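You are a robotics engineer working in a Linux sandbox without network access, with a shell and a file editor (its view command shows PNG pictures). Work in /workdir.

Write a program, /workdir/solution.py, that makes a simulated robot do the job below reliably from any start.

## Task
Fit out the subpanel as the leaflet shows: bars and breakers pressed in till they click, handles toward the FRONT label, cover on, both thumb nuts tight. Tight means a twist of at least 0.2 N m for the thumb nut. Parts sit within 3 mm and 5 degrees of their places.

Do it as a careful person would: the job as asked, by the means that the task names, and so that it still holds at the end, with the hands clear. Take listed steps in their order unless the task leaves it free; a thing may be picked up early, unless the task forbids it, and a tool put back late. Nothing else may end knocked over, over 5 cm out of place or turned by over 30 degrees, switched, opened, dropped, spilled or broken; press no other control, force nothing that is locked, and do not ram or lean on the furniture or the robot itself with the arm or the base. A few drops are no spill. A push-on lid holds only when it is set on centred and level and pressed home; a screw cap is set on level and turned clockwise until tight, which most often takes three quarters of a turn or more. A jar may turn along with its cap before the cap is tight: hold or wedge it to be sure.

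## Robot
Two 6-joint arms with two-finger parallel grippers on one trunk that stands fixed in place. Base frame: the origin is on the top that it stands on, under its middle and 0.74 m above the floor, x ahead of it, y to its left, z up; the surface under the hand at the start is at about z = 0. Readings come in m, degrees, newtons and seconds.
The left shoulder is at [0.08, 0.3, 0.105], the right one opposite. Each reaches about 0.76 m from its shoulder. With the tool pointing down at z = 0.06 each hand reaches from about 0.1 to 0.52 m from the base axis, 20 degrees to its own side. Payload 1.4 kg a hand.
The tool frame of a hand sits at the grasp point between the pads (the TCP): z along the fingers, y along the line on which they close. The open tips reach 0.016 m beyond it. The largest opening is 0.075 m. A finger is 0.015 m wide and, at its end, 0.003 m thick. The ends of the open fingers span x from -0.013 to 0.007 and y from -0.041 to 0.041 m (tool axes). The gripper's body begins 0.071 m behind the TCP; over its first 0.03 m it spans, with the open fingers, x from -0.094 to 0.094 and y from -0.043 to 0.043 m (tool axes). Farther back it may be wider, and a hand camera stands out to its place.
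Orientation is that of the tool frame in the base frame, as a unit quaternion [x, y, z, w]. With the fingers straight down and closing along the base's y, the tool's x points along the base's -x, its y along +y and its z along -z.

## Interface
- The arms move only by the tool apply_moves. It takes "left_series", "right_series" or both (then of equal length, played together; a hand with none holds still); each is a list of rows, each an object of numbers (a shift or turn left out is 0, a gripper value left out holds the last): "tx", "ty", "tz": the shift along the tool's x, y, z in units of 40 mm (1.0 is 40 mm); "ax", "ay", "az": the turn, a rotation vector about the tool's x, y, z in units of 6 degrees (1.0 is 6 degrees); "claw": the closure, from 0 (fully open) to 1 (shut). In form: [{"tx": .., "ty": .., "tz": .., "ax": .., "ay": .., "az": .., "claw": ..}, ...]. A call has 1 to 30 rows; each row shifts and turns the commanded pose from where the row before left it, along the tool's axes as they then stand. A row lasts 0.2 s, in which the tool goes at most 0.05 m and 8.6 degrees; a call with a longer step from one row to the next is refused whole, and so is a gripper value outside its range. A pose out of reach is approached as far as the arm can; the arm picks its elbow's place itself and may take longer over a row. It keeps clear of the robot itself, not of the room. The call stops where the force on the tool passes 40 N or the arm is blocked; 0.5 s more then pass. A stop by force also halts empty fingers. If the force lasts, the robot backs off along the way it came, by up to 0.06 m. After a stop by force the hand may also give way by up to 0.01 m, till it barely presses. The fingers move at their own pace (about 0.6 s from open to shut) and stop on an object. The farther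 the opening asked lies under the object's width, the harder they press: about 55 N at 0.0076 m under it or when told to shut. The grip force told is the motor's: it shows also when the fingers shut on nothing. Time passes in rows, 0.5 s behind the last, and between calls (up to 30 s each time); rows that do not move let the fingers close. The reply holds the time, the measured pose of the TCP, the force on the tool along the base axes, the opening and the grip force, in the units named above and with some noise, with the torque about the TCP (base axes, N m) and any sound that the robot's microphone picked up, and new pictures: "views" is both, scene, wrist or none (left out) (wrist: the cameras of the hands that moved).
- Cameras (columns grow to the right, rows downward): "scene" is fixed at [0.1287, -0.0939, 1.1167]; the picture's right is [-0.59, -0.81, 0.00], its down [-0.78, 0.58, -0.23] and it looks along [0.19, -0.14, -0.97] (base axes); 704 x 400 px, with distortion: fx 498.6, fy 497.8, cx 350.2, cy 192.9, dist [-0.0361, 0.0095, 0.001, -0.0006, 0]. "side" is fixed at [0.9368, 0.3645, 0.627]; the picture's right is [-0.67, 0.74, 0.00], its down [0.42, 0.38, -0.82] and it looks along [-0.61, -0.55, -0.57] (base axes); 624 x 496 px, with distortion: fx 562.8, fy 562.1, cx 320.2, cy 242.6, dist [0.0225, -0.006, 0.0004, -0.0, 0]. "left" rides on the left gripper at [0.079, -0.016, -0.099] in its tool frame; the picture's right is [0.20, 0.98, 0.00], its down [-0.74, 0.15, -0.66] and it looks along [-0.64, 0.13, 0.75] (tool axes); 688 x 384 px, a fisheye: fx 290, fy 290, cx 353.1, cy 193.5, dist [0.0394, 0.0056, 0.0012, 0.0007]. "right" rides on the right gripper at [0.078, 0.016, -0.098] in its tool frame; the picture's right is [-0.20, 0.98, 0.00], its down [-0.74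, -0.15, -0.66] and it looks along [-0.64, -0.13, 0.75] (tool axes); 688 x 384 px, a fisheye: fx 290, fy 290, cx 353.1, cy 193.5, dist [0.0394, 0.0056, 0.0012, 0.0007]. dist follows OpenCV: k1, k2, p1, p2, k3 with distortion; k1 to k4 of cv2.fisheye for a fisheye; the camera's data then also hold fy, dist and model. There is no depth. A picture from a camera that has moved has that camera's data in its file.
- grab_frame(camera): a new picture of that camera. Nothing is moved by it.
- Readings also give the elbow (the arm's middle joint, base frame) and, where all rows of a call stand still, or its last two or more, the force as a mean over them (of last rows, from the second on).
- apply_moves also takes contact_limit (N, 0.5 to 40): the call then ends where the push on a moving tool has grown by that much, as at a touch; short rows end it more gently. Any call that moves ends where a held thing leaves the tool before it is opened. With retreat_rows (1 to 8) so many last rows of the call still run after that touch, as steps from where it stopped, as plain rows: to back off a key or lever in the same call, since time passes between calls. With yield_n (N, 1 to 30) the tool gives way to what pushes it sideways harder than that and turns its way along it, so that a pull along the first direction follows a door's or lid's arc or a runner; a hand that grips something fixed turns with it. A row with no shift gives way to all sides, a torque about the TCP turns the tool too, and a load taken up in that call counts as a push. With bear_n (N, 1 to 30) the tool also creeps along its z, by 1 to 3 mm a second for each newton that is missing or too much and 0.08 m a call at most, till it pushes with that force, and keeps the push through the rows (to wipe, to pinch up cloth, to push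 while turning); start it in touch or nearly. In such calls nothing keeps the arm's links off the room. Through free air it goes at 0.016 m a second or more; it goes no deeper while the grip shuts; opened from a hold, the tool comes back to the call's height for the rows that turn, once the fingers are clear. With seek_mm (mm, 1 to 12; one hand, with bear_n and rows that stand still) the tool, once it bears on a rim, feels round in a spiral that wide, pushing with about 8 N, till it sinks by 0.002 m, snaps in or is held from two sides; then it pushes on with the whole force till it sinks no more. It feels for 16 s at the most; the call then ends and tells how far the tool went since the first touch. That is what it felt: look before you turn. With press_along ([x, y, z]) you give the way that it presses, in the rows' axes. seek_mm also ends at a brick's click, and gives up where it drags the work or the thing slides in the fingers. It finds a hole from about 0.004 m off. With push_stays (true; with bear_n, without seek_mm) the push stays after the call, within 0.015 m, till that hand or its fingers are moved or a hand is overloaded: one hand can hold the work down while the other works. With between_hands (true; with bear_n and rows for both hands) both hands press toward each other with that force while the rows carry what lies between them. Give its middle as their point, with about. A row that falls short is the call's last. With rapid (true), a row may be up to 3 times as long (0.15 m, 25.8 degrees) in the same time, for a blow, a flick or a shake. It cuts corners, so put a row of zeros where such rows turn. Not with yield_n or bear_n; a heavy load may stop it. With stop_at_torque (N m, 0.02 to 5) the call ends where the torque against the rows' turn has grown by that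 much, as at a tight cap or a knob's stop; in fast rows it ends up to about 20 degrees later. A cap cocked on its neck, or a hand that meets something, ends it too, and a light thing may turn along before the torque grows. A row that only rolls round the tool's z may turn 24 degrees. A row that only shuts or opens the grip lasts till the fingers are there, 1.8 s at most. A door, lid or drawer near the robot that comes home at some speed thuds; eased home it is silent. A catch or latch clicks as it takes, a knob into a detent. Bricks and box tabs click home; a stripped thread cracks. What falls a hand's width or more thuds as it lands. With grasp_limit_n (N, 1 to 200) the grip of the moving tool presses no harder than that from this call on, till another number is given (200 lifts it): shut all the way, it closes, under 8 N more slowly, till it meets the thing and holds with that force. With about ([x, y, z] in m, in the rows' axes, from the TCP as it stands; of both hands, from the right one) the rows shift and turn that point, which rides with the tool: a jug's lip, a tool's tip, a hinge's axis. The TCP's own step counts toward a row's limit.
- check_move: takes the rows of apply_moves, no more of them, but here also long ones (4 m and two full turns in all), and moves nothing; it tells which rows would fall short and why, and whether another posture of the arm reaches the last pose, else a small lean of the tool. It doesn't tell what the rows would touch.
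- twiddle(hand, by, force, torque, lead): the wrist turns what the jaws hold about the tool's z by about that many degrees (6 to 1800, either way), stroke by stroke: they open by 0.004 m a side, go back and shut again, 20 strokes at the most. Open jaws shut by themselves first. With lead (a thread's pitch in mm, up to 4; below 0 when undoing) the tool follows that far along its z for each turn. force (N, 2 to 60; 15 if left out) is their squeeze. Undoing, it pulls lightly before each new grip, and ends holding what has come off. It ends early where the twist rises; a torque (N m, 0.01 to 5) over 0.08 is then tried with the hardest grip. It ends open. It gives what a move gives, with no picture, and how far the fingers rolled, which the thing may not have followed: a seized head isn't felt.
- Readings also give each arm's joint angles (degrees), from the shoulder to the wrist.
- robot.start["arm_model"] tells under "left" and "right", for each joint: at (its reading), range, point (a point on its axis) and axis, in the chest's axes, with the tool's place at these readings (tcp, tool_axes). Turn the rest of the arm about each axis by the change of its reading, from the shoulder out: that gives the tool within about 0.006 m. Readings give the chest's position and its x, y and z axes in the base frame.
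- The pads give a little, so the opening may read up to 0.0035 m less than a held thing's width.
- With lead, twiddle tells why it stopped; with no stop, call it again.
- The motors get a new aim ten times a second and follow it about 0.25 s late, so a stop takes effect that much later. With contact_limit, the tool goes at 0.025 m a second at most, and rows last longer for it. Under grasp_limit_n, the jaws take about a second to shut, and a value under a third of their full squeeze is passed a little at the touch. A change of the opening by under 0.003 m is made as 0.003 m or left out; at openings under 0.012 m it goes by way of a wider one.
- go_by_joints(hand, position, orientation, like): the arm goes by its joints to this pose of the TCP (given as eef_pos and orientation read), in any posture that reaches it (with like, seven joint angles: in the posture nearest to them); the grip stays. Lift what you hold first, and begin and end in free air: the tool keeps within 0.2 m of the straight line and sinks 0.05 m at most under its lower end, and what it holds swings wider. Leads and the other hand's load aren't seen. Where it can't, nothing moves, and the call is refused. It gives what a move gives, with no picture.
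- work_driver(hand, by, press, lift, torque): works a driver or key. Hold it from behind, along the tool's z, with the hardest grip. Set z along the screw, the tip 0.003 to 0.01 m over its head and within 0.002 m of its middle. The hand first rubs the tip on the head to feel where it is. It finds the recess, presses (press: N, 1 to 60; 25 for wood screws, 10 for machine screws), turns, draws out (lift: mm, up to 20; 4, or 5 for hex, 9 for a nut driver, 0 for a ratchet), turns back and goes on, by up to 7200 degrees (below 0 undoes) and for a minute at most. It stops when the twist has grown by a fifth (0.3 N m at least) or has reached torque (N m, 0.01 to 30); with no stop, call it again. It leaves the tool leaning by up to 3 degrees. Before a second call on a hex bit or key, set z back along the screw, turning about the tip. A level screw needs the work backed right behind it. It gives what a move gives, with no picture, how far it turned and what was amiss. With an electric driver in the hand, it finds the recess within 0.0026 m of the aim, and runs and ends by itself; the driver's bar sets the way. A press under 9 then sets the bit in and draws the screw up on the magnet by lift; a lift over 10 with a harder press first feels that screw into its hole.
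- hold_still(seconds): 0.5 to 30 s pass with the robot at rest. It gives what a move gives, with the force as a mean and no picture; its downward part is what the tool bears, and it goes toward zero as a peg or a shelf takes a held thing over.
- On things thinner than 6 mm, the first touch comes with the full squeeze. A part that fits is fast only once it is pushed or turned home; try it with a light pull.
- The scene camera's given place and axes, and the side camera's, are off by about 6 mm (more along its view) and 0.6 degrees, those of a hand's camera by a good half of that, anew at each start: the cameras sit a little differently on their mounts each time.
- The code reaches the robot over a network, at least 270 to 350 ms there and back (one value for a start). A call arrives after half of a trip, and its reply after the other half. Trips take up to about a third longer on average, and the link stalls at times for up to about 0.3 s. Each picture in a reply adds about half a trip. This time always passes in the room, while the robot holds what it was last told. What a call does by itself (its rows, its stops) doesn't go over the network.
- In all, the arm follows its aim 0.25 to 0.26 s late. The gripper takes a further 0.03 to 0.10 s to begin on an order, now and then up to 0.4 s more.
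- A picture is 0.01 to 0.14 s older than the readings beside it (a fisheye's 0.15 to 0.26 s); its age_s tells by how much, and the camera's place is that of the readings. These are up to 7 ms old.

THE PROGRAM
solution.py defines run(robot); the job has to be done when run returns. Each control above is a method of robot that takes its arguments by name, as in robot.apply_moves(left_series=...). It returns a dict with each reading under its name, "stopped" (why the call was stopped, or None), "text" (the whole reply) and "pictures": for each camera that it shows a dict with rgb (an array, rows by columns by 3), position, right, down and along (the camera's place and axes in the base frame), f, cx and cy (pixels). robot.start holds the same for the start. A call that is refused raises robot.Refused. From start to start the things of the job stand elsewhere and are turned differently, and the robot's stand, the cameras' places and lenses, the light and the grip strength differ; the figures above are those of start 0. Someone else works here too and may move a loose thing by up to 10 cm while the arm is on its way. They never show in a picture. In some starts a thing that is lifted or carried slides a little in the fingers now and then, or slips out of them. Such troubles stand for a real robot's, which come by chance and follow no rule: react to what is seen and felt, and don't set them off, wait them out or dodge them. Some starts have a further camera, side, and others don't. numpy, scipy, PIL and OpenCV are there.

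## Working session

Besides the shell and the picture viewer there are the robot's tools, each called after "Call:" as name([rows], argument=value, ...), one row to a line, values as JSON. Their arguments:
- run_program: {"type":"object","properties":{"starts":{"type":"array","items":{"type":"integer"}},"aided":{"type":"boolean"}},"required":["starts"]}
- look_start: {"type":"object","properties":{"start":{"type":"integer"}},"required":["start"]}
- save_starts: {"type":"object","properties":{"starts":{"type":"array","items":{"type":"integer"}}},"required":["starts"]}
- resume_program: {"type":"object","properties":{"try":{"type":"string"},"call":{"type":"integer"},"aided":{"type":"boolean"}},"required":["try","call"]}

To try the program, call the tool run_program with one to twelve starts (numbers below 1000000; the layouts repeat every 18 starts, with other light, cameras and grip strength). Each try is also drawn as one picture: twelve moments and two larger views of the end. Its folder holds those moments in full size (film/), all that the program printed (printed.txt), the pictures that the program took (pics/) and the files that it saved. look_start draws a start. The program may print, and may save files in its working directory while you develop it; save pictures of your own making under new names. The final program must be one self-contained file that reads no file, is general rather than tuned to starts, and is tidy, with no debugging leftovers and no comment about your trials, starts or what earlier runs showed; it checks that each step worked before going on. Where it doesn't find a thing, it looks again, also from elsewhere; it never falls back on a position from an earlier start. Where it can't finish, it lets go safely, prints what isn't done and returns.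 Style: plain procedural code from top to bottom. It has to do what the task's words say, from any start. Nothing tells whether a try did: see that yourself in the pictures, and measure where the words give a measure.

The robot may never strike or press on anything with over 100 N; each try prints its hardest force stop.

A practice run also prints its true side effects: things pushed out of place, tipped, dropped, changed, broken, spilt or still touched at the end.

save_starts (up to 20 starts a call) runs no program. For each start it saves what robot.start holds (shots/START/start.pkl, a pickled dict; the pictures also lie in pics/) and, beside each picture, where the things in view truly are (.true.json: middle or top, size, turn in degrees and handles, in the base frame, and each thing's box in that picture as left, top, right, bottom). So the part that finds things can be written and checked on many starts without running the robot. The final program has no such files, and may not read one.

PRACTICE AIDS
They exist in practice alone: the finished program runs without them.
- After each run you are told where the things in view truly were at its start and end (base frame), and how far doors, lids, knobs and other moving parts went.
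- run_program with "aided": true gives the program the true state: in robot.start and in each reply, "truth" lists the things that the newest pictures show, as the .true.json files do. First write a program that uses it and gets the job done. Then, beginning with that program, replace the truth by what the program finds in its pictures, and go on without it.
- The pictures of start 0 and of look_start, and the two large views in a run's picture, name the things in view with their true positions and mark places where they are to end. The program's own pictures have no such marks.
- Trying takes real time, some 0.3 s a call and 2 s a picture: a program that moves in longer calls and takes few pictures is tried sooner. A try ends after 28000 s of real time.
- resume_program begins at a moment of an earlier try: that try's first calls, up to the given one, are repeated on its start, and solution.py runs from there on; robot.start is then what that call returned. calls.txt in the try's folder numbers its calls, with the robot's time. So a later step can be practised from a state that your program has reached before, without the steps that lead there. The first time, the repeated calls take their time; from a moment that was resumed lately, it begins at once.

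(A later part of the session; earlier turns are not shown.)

```bash
cd /workdir && wc -l src/*.py dev/*.py
```

```text
   153 src/10_geometry.py
   125 src/20_shapes.py
   183 src/30_belief.py
   271 src/40_vision.py
   149 src/50_room.py
   164 src/55_motion.py
    68 src/60_grasps.py
   311 src/65_finding.py
   150 src/70_survey.py
   183 src/75_planning.py
   314 src/80_handling.py
    94 src/90_main.py
    22 dev/aided.py
    12 dev/calls.py
     6 dev/ed.py
    29 dev/hooks.py
    38 dev/lg.py
    23 dev/lib.py
    24 dev/quick.py
    14 dev/replay.py
     6 dev/resume.py
    14 dev/rp.py
    54 dev/test1.py
    44 dev/test10.py
    23 dev/test11.py
    19 dev/test12.py
     9 dev/test2.py
    41 dev/test3.py
     9 dev/test4.py
    12 dev/test5.py
    50 dev/test6.py
    62 dev/test7.py
    13 dev/test8.py
    21 dev/test9.py
    62 dev/trace.py
    18 dev/track.py
    25 dev/tv.py
  2815 total
```

```bash
cd /workdir && cat src/90_main.py src/75_planning.py
```

```text
# ---------------------------------------------------------------- the job

PATIENCE = 14  # moves in a row that may pass without a part getting into its seat


def next_plan():
    """A plan for a part that is due or, if no hand can get at one, for a part that stands in the way; or None."""
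    due = [part for part in loose_parts() if is_due(part)]
    others = [part for part in loose_parts() if not is_due(part) and part["kind"] != "cover"]
    near = [part for part in others if any(apart(where(part), where(d))[0] < 0.11 for d in due)]
    return choose_plan(due) or choose_plan(near)


def deliver(robot, arm):
    """Take the held part to its seat, or set it down so that it is easier to fetch for that."""
    goal = choose_goal(arm)
    if not goal["seat"]:
        set_down(robot, arm, goal["pose"])
        return
    tries = len(goal["seat"]["failures"])
    goal["aside"] = shift(*circle(0.001 * (tries > 1), 7)[3 * tries % 7])  # in case the camera keeps erring one way
    goal["seat"]["failures"].append((arm["hand"], grasp_in_use(arm)["number"]))
    if goal["seat"]["kind"] == "nut":
        start_nut(robot, arm, goal)
        tighten(robot, arm, goal["seat"])
    else:
        fit_in(robot, arm, goal)


def advance(robot):
    """Do the next thing that the job needs."""
    if not room["surveyed"] or not enclosure():
        survey(robot)
    if not enclosure():
        raise Setback("the enclosure is not found")
    loose_nuts = [seat for seat in seats if seat["part"] and not seat["done"]]
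    if loose_nuts:
        tighten(robot, return_to_nut(robot, loose_nuts[0]), loose_nuts[0])
        return
    if not any(arm["holds"] for arm in arms.values()):
        plan = next_plan()
        if plan is None:
            for part in loose_parts():
                part["lost"] = is_due(part)
            room["surveyed"] = False
            raise Setback("no part that is due is found within reach")
        pick(robot, plan)
    deliver(robot, next(arm for arm in arms.values() if arm["holds"]))


def draw_back(robot):
    """Get the hands clear of whatever they were working on."""
    for arm in arms.values():
        if not is_parked(arm):
            move(robot, arm, arm["joints"], load=UNLOADED)
            if not arm["holds"]:
                send(robot, arm, [], claw=claw_for(arm["width"] + 0.012), still=2, grasp_limit_n=FULL_GRIP)
            lift(robot, arm, max(0.02, 0.13 - where(arm)[Z, 3]))
            if arm["holds"]:
                look(robot, arm, [arm["holds"]])


def attempt(robot, action, *arguments):
    """Carry out an action and tell whether it went through."""
    try:
        action(robot, *arguments)
    except (Setback, robot.Refused) as trouble:
        print("Setback:", trouble)
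        return False
    return True


def work(robot):
    idle = 0
    while idle < PATIENCE and not all(seat["done"] for seat in seats):
        done = sum(seat["done"] for seat in seats)
        if not attempt(robot, advance):
            attempt(robot, draw_back)
        idle = 0 if sum(seat["done"] for seat in seats) > done else idle + 1


def run(robot):
    set_up(robot.start)
    seats[:] = list_seats()
    room["fixed"] = np.full(MAP_SIZE, UNSEEN_HEIGHT, np.float32)
    for hand, arm in arms.items():
        sight(robot.start["pictures"][hand], cameras[hand], arm)
    work(robot)
    for arm in arms.values():
        if arm["holds"]:
            attempt(robot, set_down, arm, arm["holds"]["taken from"])
        attempt(robot, park, arm)
    undone = [seat["kind"] for seat in seats if not seat["done"]]
    print("Not done: " + ", ".join(undone) if undone else "The subpanel is fitted out.")
# ---------------------------------------------------------------- planning
# A part goes to its seat at once where one grasp suits both ends. Else it is first set down, turned,
# tipped up or nearer, as often as it takes.

BAR_CORNER = np.array([0.04, 0.0049, 0.0])
BAR_PITCH, BAR_ROLL = 7, 20
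SKEWS = np.array([0.0, -6, 6, -12, 12, -18, 18])
PINCH = shift(z=0.011)  # where the fingertips bear, in the tool frame
STOP_COST = 1.2


def is_due(part):
    """Whether a part belongs to the leaflet's first unfinished step."""
    step = min(seat["step"] for seat in seats if not seat["done"])
    return any(seat["kind"] == part["kind"] and seat["step"] == step for seat in seats)


def tipped(goal, pitch, roll, inset=(0, 0, 0), yaw=0.0):
    """A bar's pose in the enclosure, tipped up about its leading corner, which lies so far inside and above its place."""
    signs = goal["corner"]
    corner = BAR_CORNER * signs
    return (goal["seat"]["pose"] @ shift(*corner + np.multiply(inset, (0, 0, 1) - signs))
            @ spin(Z, yaw * signs[X] * signs[Y]) @ spin(Y, pitch * signs[X]) @ spin(X, -roll * signs[Y])
            @ shift(*-corner) @ goal["turn"])


def way_in(goal):
    """Poses in the enclosure through which a part has to pass."""
    pose, kind = goal["pose"], goal["seat"]["kind"]
    if kind in BARS:
        return [pose, *(tipped(goal, BAR_PITCH, BAR_ROLL, (0.003, 0.003, rise)) for rise in (0, 0.02))]
    if kind == "nut":
        return [shift(z=0.025) @ pose, pose @ spin(Z, -120)]
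    return [pose, shift(z=0.06 if kind in PAINT else 0.03) @ pose]


def seat_goals(part):
    """The open seats for a part, each with every turn in which it may sit there.

    A bar may go in with either end first; the signs of its leading corner say which. That corner faces the breakers.
    """
    turns = {"nut": range(0, 360, 30), "brass": (0, 180), "silver": (0, 180)}.get(part["kind"], (0,))
    if part["kind"] == "cover":
        turns = (180 * ((inv(where(enclosure())) @ where(part))[X, X] < 0),)
    return [{"seat": seat, "turn": spin(Z, turn), "pose": seat["pose"] @ spin(Z, turn),
             "corner": np.array([end, -np.sign(seat["pose"][Y, 3]), 0.0])}
            for seat in seats if seat["kind"] == part["kind"] and not seat["part"]
            for turn in turns for end in ((1, -1) if part["kind"] in BARS else (1,))]


def resting_places(part):
    """Poses in which a part could be set down: on free spots among places where things have been seen to stand."""
    ground = np.array(room["ground"] + [shoulder(hand)[:2] for hand in SIDE])
    table = widen(draw_blocks([np.c_[ground, np.ones(len(ground))]]), 0.03) > 0
    clearance = cv2.distanceTransform((table & (height_map(part) == 0)).astype(np.uint8), cv2.DIST_L2, 5) * CELL
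    spots = places_around((0.33, 0), (0.2, 0.7), 0.01)
    reach = np.min([norm(spots - shoulder(hand)[:2], axis=1) for hand in SIDE], 0)
    merits = np.minimum(clearance[cells(spots)], 0.09) - norm(spots - where(part)[:2, 3], axis=1) / 20
    merits[(clearance[cells(spots)] < part["shape"]["radius"] + 0.008) | (reach < 0.15) | (reach > 0.45)] = -1
    for other in loose_parts():
        merits[(norm(spots - where(other)[:2, 3], axis=1) < 0.13) & is_due(other) & (not is_due(part))] = -1
    chosen = []
    while len(chosen) < 30 and merits.max() > -1:
        chosen.append(spots[merits.argmax()])
        merits[norm(spots - chosen[-1], axis=1) < 0.045] = -1
    return np.array([shift(*spot) @ spin(Z, yaw) @ stance for spot in chosen for yaw in range(0, 360, 20)
                     for stance in STANCES[part["kind"]]]).reshape(-1, 4, 4)


def obstacles(part):
    """Height maps with ever wider margins, each with the cost of cutting into it."""
    heights = height_map(part)
    return [(widen(heights, margin), price) for margin, price in ((0.003, np.inf), (0.007, 0.8), (0.014, 0.3))]


def tool_costs(arm, poses, points, maps, elbow_room=0.015):
    """What it costs to have the hand at these poses: more where it is cramped, infinite where it can't be."""
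    costs = np.where(np.abs(poses[:, Z, Y]) < 0.35, np.arccos(np.clip(-poses[:, Z, Z], -1, 1)) / 2, np.inf)
    costs[poses[:, Z, 3] + (poses[:, Z, :3] @ points.T).min(1) < 0.001] = np.inf
    fine = np.flatnonzero(np.isfinite(costs))
    if len(fine):
        joints = joints_for(arm, poses[fine])
        spare = room_in_joints(joints)
        costs[fine] += np.where(spare > 1.5, 0.008 * np.maximum(12 - spare, 0) ** 2, np.inf)
        fine, joints = fine[spare > 1.5], joints[spare > 1.5]
        spare = self_clearance(arm, joints, points) - elbow_room
        costs[fine] += np.where(spare > 0, 70 * np.maximum(0.02 - spare, 0), np.inf)
        for heights, price in maps:
            gaps = np.minimum(headroom(heights, poses[fine], points), arm_headroom(arm, joints, heights))
            costs[fine[gaps < 0.001]] += price
    return costs


def table_costs(arm, grasp, poses, maps):
    """What it costs to take up or set down a part at each of these poses with a grasp."""
    return tool_costs(arm, poses @ grasp["pose"], hand_points(arm["hand"], grasp["opening"]), maps)


def seat_costs(arm, grasp, goals, maps):
    """What it costs to put a part into each of these seats with a grasp."""
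    if not grasp["final"] or not goals:
        return np.full(len(goals), np.inf)
    poses = where(enclosure()) @ np.array([way_in(goal) for goal in goals])
    points = hand_points(arm["hand"], grasp["width"])
    costs = tool_costs(arm, poses.reshape(-1, 4, 4) @ grasp["pose"], points[points[:, Z] < -0.03], maps, -0.005)
    reach = norm(poses[:, 0, :2, 3] - shoulder(arm["hand"])[:2], axis=1)
    tried = [penalty(goal["seat"], arm, grasp) for goal in goals]
    return costs.reshape(len(goals), -1).max(1) + 2 * np.abs(reach - 0.25) + tried + 1.5 * grasp["steep"]


def penalty(subject, arm, grasp):
    """What speaks against an arm and a grasp, where they have failed with this part or seat before."""
    return sum(0.3 * (hand == arm["hand"]) * (1 + 2 * (number == grasp["number"])) for hand, number in subject["failures"])


def skewed(grasp):
    """The grasp, and the same with the fingers leaning sideways, which reaches farther."""
    return grasp["pose"] @ PINCH @ spin(X, SKEWS) @ shift(z=-np.abs(SKEWS) * 1e-4) @ inv(PINCH)


def is_thin(grasp):
    """Whether shutting the fingers rolls a part into line with them."""
    return grasp["width"] < 0.02


def prospects(part, maps, at_once):
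    """What is left to do with a part: from each way of holding it, with or without a stop, and from each resting place."""
    goals = seat_goals(part)
    ways = [(arm, grasp) for arm in arms.values() for grasp in GRASPS[part["kind"]] if grasp["final"] or not at_once]
    places = np.zeros((0, 4, 4)) if at_once else resting_places(part)
    resting = np.array([table_costs(arm, grasp, places, maps) for arm, grasp in ways])
    onward = seating = np.array([seat_costs(arm, grasp, goals, maps).min(initial=np.inf) for arm, grasp in ways])
    for _ in range(4):
        from_places = STOP_COST + (resting + onward[:, None]).min(0)
        stopping = (resting + from_places).min(1, initial=np.inf)
        onward = np.minimum(seating, stopping)
    return {"ways": ways, "seating": seating, "stopping": stopping, "places": places, "from places": from_places}


def plan_for(part, at_once):
    """The cheapest way to begin with a part: its arm, its grasp, and how the fingers lean."""
    maps = obstacles(part)
    ahead = prospects(part, maps, at_once)
    totals = []
    for (arm, grasp), seating, stopping in zip(ahead["ways"], ahead["seating"], ahead["stopping"]):
        straight = (is_thin(grasp) | (np.abs(SKEWS) < 10)) & is_due(part)
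        totals.append(table_costs(arm, {**grasp, "pose": skewed(grasp)}, where(part), maps) + np.abs(SKEWS) / 12
                      + penalty(part, arm, grasp) + 0.3 * is_parked(arm) + np.where(straight, min(seating, stopping), stopping))
    way, skew = np.unravel_index(np.argmin(totals), np.shape(totals))
    arm, grasp = ahead["ways"][way]
    return {"cost": np.min(totals), "part": part, "arm": arm, "grasp": grasp, "approach": skewed(grasp)[skew]}


def choose_plan(parts):
    """The plan to follow next for one of these parts; None if no hand can get at any of them."""
    for at_once, limit in ((True, STOP_COST + 0.3), (False, np.inf)):
        best = min((plan_for(part, at_once) for part in parts), key=lambda plan: plan["cost"], default=None)
        if best and best["cost"] < limit:
            return best
    return None


def grasp_in_use(arm):
    """The grasp as the part truly lies in the fingers; it is final only if it is close to one that is."""
    pose = inv(arm["holds"]["pose"])
    misses = [np.hypot(*np.divide(apart(pose, grasp["pose"]), (0.008, 14))) for grasp in GRASPS[arm["holds"]["kind"]]]
    nearest = GRASPS[arm["holds"]["kind"]][np.argmin(misses)]
    return {**nearest, "pose": pose, "final": nearest["final"] and min(misses) < 1}


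def choose_goal(arm):
    """Where to take the held part: a seat with its turn, or else a pose on the table."""
    part, grasp = arm["holds"], grasp_in_use(arm)
    goals, maps = seat_goals(part) if is_due(part) else [], obstacles(part)
    costs = seat_costs(arm, grasp, goals, maps)
    if costs.min(initial=np.inf) > STOP_COST:
        ahead = prospects(part, maps, at_once=False)
        stops = table_costs(arm, grasp, ahead["places"], maps) + np.minimum(ahead["from places"], 50)
        goals += [{"seat": None, "pose": place} for place in ahead["places"]]
        costs = np.r_[costs, stops]
    return goals[costs.argmin()] if np.isfinite(costs.min(initial=np.inf)) else {"seat": None, "pose": part["taken from"]}
```

```bash
cd /workdir && cat src/50_room.py src/55_motion.py
```

```text
# ---------------------------------------------------------------- room to move in

CELL = 0.002
MAP_CORNER = np.array([-0.3, -0.9])
MAP_SIZE = (560, 860)
room = {"fixed": np.zeros(MAP_SIZE, np.float32), "ground": [], "in vain": [], "calibrated": False, "surveyed": False}


def cells(points):
    """Map indices under points."""
    index = np.rint(np.nan_to_num((points[..., :2] - MAP_CORNER) / CELL)).astype(int)
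    return np.clip(index[..., 0], 0, MAP_SIZE[0] - 1), np.clip(index[..., 1], 0, MAP_SIZE[1] - 1)


def draw_blocks(blocks):
    """Height map of convex blocks, each given by its corners."""
    heights = np.zeros(MAP_SIZE, np.float32)
    for corners in sorted(blocks, key=lambda c: c[:, Z].max()):
        footprint = cv2.convexHull(np.rint((corners[:, :2] - MAP_CORNER)[:, ::-1] / CELL * 16).astype(np.int32))
        cv2.fillConvexPoly(heights, footprint, float(corners[:, Z].max()), shift=4)
    return heights


def widen(heights, radius):
    size = 2 * round(radius / CELL) + 1
    return cv2.dilate(heights, cv2.getStructuringElement(cv2.MORPH_ELLIPSE, (size, size)))


def map_things(without=None):
    """The heights of the known things."""
    blocks = []
    for thing in things:
        if thing is not without and not thing["lost"] and not is_held(thing):
            pose = where(thing)
            blocks += [transform(pose, s["points"]) for s in thing["shape"]["solids"]]
    return draw_blocks(blocks)


def height_map(without=None):
    """The heights of all that stands on the table."""
    return np.maximum(room["fixed"], map_things(without))


def is_held(thing):
    return any(arm["holds"] is thing for arm in arms.values())


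def hand_points(hand, width):
    """Points, in the tool frame, on the fingers, the gripper's body, its motor and its camera."""
    depths = [section[0] for section in FINGER_SECTIONS]
    points = []
    for z in (15.9, 10, 3, -4, -11, -18, -25, -32, -39, -45):
        x0, x1, y0, y1 = (np.interp(-z, np.negative(depths), [section[i][j] for section in FINGER_SECTIONS])
                          for i in (1, 2) for j in (0, 1))
        outline = [(x, y1) for x in np.linspace(x0, x1, int((x1 - x0) / 18) + 2)] + [(x0, y0)] * (z < -20)
        points += [(x, s * (500 * width + y), z) for x, y in outline for s in (-1, 1)]
    points += [(x, s * (500 * width + y), -51)
               for x in (-96, -87, -78, -69, -45, -20, 7) for y in (3, 13, 24) for s in (-1, 1)]
    points += itertools.product((-94, -41, 12), np.linspace(-45, 45, 7), (-71,))
    points += itertools.product((-94, -60), (-45, 0, 45), (-101,))
    points += [(a - 44, b, z) for a, b in circle(38, 8) for z in (-130, -165, -200)]
    points += itertools.product((66, 98), -16 * SIDE[hand] + np.array([-15, 15]), (-88, -122))
    points += [(x, -10 * SIDE[hand], -104) for x in (15, 40)]
    return np.array(points) / 1000


def part_points(shape):
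    """Points spread along a shape's longer edges."""
    points = []
    for a, b in shape["edges"]:
        if norm(b - a) > 0.008:
            points += list(np.linspace(a, b, int(norm(b - a) / 0.02) + 2))
    return np.array(points)[np.unique(np.round(np.array(points) / 0.008), axis=0, return_index=True)[1]]


def load_points(arm, width):
    """Points, in the tool frame, on a hand and on what it holds."""
    part = arm["holds"]
    held = transform(part["pose"], part_points(part["shape"])) if part else np.zeros((0, 3))
    return np.r_[hand_points(arm["hand"], width), held]


def headroom(heights, poses, points):
    """For each pose, the least height of the points over what is under them."""
    placed = transform(poses, points)
    return (placed[..., Z] - heights[cells(placed)]).min(-1)


def arm_headroom(arm, joints, heights):
    """The same for the forearm and the wrist."""
    chain = links(arm["hand"], joints)
    elbow, wrist, hand = (chain[k][..., :3, 3] for k in (2, 3, 4))
    placed = np.stack([hand, wrist, (2 * wrist + elbow) / 3, (wrist + 2 * elbow) / 3], -2)
    outside = norm(placed[..., :2] - shoulder(arm["hand"])[:2], axis=-1) > 0.12
    return np.where(outside, placed[..., Z] - 0.045 - heights[cells(placed)], 1.0).min(-1)


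def self_clearance(arm, joints, points):
    """How much farther the hand's points are from the upper arm and the shoulder than the robot demands."""
    chain = links(arm["hand"], joints)
    x, y, z = np.moveaxis(transform(inv(chain[1]) @ chain[-1], points), -1, 0)
    along = np.clip(z, 0, UPPER_ARM)
    return (np.sqrt(x * x + y * y + (z - along) ** 2) - 0.058 + 0.2 * np.minimum(along, 0.1)).min(-1)


def raised(arm, pose, rise):
    """Joint readings with the tool so much higher, leaning outward only as far as it must; None if it can't be."""
    outward = pose[:2, 3] - shoulder(arm["hand"])[:2]
    heading = spin(Z, np.degrees(np.arctan2(outward[1], outward[0])))
    leans = heading @ spin(Y, -np.arange(0.0, min(60, 1 + 400 * rise), 1.5)) @ inv(heading)
    joints = joints_for(arm, shift(*pose[:3, 3] + (0, 0, rise)) @ leans @ shift(*-pose[:3, 3]) @ pose)
    fine = np.flatnonzero(room_in_joints(joints) > (1.5 if rise else -2))
    return joints[fine[0]] if len(fine) else None


def between(start, end, step=0.015, turn=4.0):
    """Poses along the straight way from one pose to another, without the first."""
    distance, angle = apart(start, end)
    twist = to_twist(inv(start) @ end)
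    count = int(max(distance / step, angle / turn)) + 1
    return np.array([start @ from_twist(twist * k / count) for k in range(1, count + 1)])


def find_way(arm, goal, rise=0.0):
    """Joint readings that take the tool up, across and down to so much above a goal; None if no way is clear."""
    heights = widen(height_map(), 0.016)
    points = load_points(arm, arm["width"])
    here = where(arm)
    best, best_gap = None, 0.004
    for level in np.arange(min(here[Z, 3], goal[Z, 3] + rise), 0.4, 0.02):
        climbs = max(level - here[Z, 3], 0.0), max(level - goal[Z, 3], rise)
        tops = raised(arm, here, climbs[0]), raised(arm, goal, climbs[1])
        if tops[0] is None or tops[1] is None:
            continue
        across = np.linspace(*tops, int((np.abs(tops[1] - tops[0]) / (2, 2, 2, 4, 4, 6)).max()) + 2)
        gap = min(headroom(heights, tool_at(arm, across), points).min(), arm_headroom(arm, across, heights).min(),
                  0.015 + self_clearance(arm, across, points).min())
        if gap > best_gap:
            best, best_gap = (climbs, across), gap
        if best_gap > 0.02:
            break
    if best is None or raised(arm, goal, rise) is None:
        return None
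    climbs, across = best
    up = [raised(arm, here, height) for height in np.arange(0.015, climbs[0], 0.015)]
    down = [raised(arm, goal, height) for height in np.arange(rise, climbs[1] - 0.003, 0.015)[::-1]]
    return np.array([joints for joints in [*up, *across[0 if climbs[0] else 1:], *down] if joints is not None])


# ---------------------------------------------------------------- moving

UNLOADED = np.zeros(6)
DOWNWARD = np.array([0, 0, -1.0, 0, 0, 0])


class Setback(Exception):
    """A step did not go as planned."""


def claw_for(width):
    return float(np.clip(1 - width / 0.075, 0, 1))


def lose(thing):
    """Give up a thing's place, and keep above wherever it may be till the table has been surveyed again."""
    around = np.c_[circle(0.13 + thing["shape"]["radius"], 12) + where(thing)[:2, 3], np.full(12, 0.08)]
    room.update(fixed=np.maximum(room["fixed"], draw_blocks([around])), surveyed=False)
    for other in things:
        other["lost"] |= other is thing or other["parent"] is thing
    for arm in arms.values():
        if arm["holds"] is thing:
            arm["holds"] = None
            reset_frame(thing, None, where(thing), MODEL_ERROR)


def follow(arm, reply):
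    """Take in a reply. Where the robot has dropped the pose that it was told, aim on from where it stands."""
    take_readings(reply)
    if reply["stopped"]:
        arm.update(aim=read_tool(reply, arm["hand"]), adrift=True)
    elif "out of reach" in reply["text"]:
        arm.update(aim=forward(arm["hand"], arm["joints"] + arm["sag"]), adrift=True)
    for sound in re.findall("snap|click|pop", " ".join(re.findall("heard:.*", reply["text"]))):
        arm["latched"] = sound != "pop"
    if arm["holds"] and arm["width"] < 0.5 * arm["grasp"]["width"]:
        lose(arm["holds"])
        raise Setback("a part has slipped out of the fingers")


def send(robot, arm, aims, claw=None, still=0, **options):
    """Command the tool through these poses, one row each. Returns the last reply."""
    rows = []
    for aim in [*aims, *[aims[-1] if len(aims) else arm["aim"]] * still]:
        twist = to_twist(inv(arm["aim"]) @ aim)
        rows.append(dict(zip(("tx", "ty", "tz", "ax", "ay", "az"),
                             map(float, np.r_[twist[:3] / 0.04, np.degrees(twist[3:]) / 6]))))
        arm["aim"] = aim
    if claw is not None:
        rows[0]["claw"] = claw
    while rows:
        now, rows = rows[:30], rows[30:]
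        reply = robot.apply_moves(**{arm["hand"] + "_series": now}, **options)
        follow(arm, reply)
        if reply["stopped"] or "out of reach" in reply["text"]:
            break
    return reply


def paced(arm, commands, step):
    """Poses for joint commands, spaced evenly by at most a step a row and eased at both ends."""
    start = inverse(arm["hand"], arm["aim"])
    path = np.r_[[start if np.isfinite(start).all() else arm["joints"]], commands]
    path = np.concatenate([path[:1]] + [np.linspace(a, b, int(np.abs(b - a).max() / 3) + 2)[1:]
                                        for a, b in zip(path, path[1:])])
    poses = forward(arm["hand"], path)
    moves = np.array([apart(a, b) for a, b in zip(poses, poses[1:])])
    length = np.r_[0, np.cumsum(np.maximum(moves[:, 0] / step, moves[:, 1] / min(7.5, 400 * step)) + 1e-9)]
    strides = np.r_[0.5, np.ones(int(length[-1])), 0.5, 0.2]
    marks = np.cumsum(strides) / strides.sum() * length[-1]
    return forward(arm["hand"], np.array([np.interp(marks, length, column) for column in path.T]).T)


def move(robot, arm, way, step=0.035, load=None, **options):
    """Take the joints through these readings, making up for their sag and friction.

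    With load (force and torque about the TCP in base axes, one or one for each reading) the tool bears on what
    it touches. Without, it is in free air, and how far it falls short is remembered as sag.
    """
    way = np.atleast_2d(way)
    heading = np.clip(np.diff(np.r_[[arm["joints"]], way], axis=0) / 0.04, -1, 1)
    commands = way + arm["sag"] + STICTION * heading
    if load is not None:
        commands = commands + load @ jacobian(arm["hand"], way[-1]) / STIFFNESS
    commands = np.clip(commands, JOINT_LOW + (0, 0, 15, 0, 0, 0) + 0.3, JOINT_HIGH - 0.3)
    reply = send(robot, arm, paced(arm, commands, step), **options)
    if load is None and not reply["stopped"]:
        miss = commands[-1] - STICTION * heading[-1] - arm["sag"] - arm["joints"]
        arm["sag"] = np.clip(arm["sag"] + miss * np.abs(heading[-1]) * (np.abs(miss).max() < 5), -5, 5)
    return reply


def glide(robot, arm, goal, step=0.012, **options):
    """Move the tool straight to a pose."""
    way = joints_for(arm, between(where(arm), goal))
    if room_in_joints(way[-1]) < -2:
        raise Setback("a pose is out of reach")
    return move(robot, arm, way[np.isfinite(way).all(1)], step, **options)


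def lift(robot, arm, rise, **options):
    """Raise the tool straight up, leaning it only as far as the joints demand."""
    here = where(arm)
    way = [raised(arm, here, height) for height in np.linspace(0, rise, int(rise / 0.012) + 2)[1:]]
    return move(robot, arm, [joints for joints in way if joints is not None] or arm["joints"], 0.015, **options)


def realign(robot, arm):
    """Tell an arm in free air its aim outright, since a stop leaves that aim known only roughly."""
    aim = arm["aim"]
    try:
        reply = robot.go_by_joints(hand=arm["hand"], position=aim[:3, 3].tolist(), like=list(arm["told"]),
                                   orientation=Rotation.from_matrix(aim[:3, :3]).as_quat().tolist())
    except robot.Refused:
        return
    arm["adrift"] = False
    follow(arm, reply)
    arm["sag"] = np.clip(np.nan_to_num(inverse(arm["hand"], aim) - arm["joints"]), -2, 2)


def travel(robot, arm, goal, rise=0.0, **options):
    """Take the tool to a pose, or to so much above it, by a way that is clear of everything."""
    if arm["adrift"]:
        realign(robot, arm)
    way = find_way(arm, goal, rise)
    if way is None:
        raise Setback("no clear way was found")
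    reply = move(robot, arm, way, **options)
    if reply["stopped"]:
        raise Setback("the arm was stopped on its way: " + str(reply["stopped"]))
    if apart(where(arm), tool_at(arm, way[-1]))[0] > 0.04:
        raise Setback("the arm did not get to where it was sent")
    return reply


def slack_of(thing):
    """How far a thing may have slid, in the fingers or on what it rests on, since it was last seen."""
    if is_held(thing):
        return about_tcp(thing["pose"], 3, 0.3, 3, 1, 6, 1)
    turn = 0.01 if is_round(thing["kind"], where(thing)) else 0.25 / thing["shape"]["radius"]
    return on_table(where(thing), 4, turn) + spread(1, 1, 1.5, turn / 4, turn / 4, 0.01)


def is_central(thing, camera):
    """Whether a thing lies well within a hand camera's view."""
    x, y, z = transform(relative(thing, camera)[0], thing["shape"]["middle"])
    return abs(x) < 1.3 * z + thing["shape"]["radius"] / 3 and abs(y) < 0.6 * z + thing["shape"]["radius"] / 3


def look(robot, arm, wanted=()):
    """Take a picture with the hand's camera and learn from all that it shows. Returns it and the wanted fits."""
    picture = send(robot, arm, [], still=1, views="wrist")["pictures"][arm["hand"]]
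    camera = cameras[arm["hand"]]
    if not arm["holds"] and arm["width"] > 0.01:
        sight(picture, camera, arm)
    fits = [sight(picture, camera, thing, slack_of(thing)) for thing in wanted]
    fits = [fit if not fit or fit["good"] else sight(picture, camera, thing, 12 * slack_of(thing))
            for thing, fit in zip(wanted, fits)]
    others = [t for t in things if not t["lost"] and not any(t is w for w in wanted) and is_central(t, camera)]
    for thing in sorted(others, key=lambda t: norm(relative(t, camera)[0][:3, 3]) / t["shape"]["radius"])[:4 - len(wanted)]:
        sight(picture, camera, thing)
    return picture, fits
```

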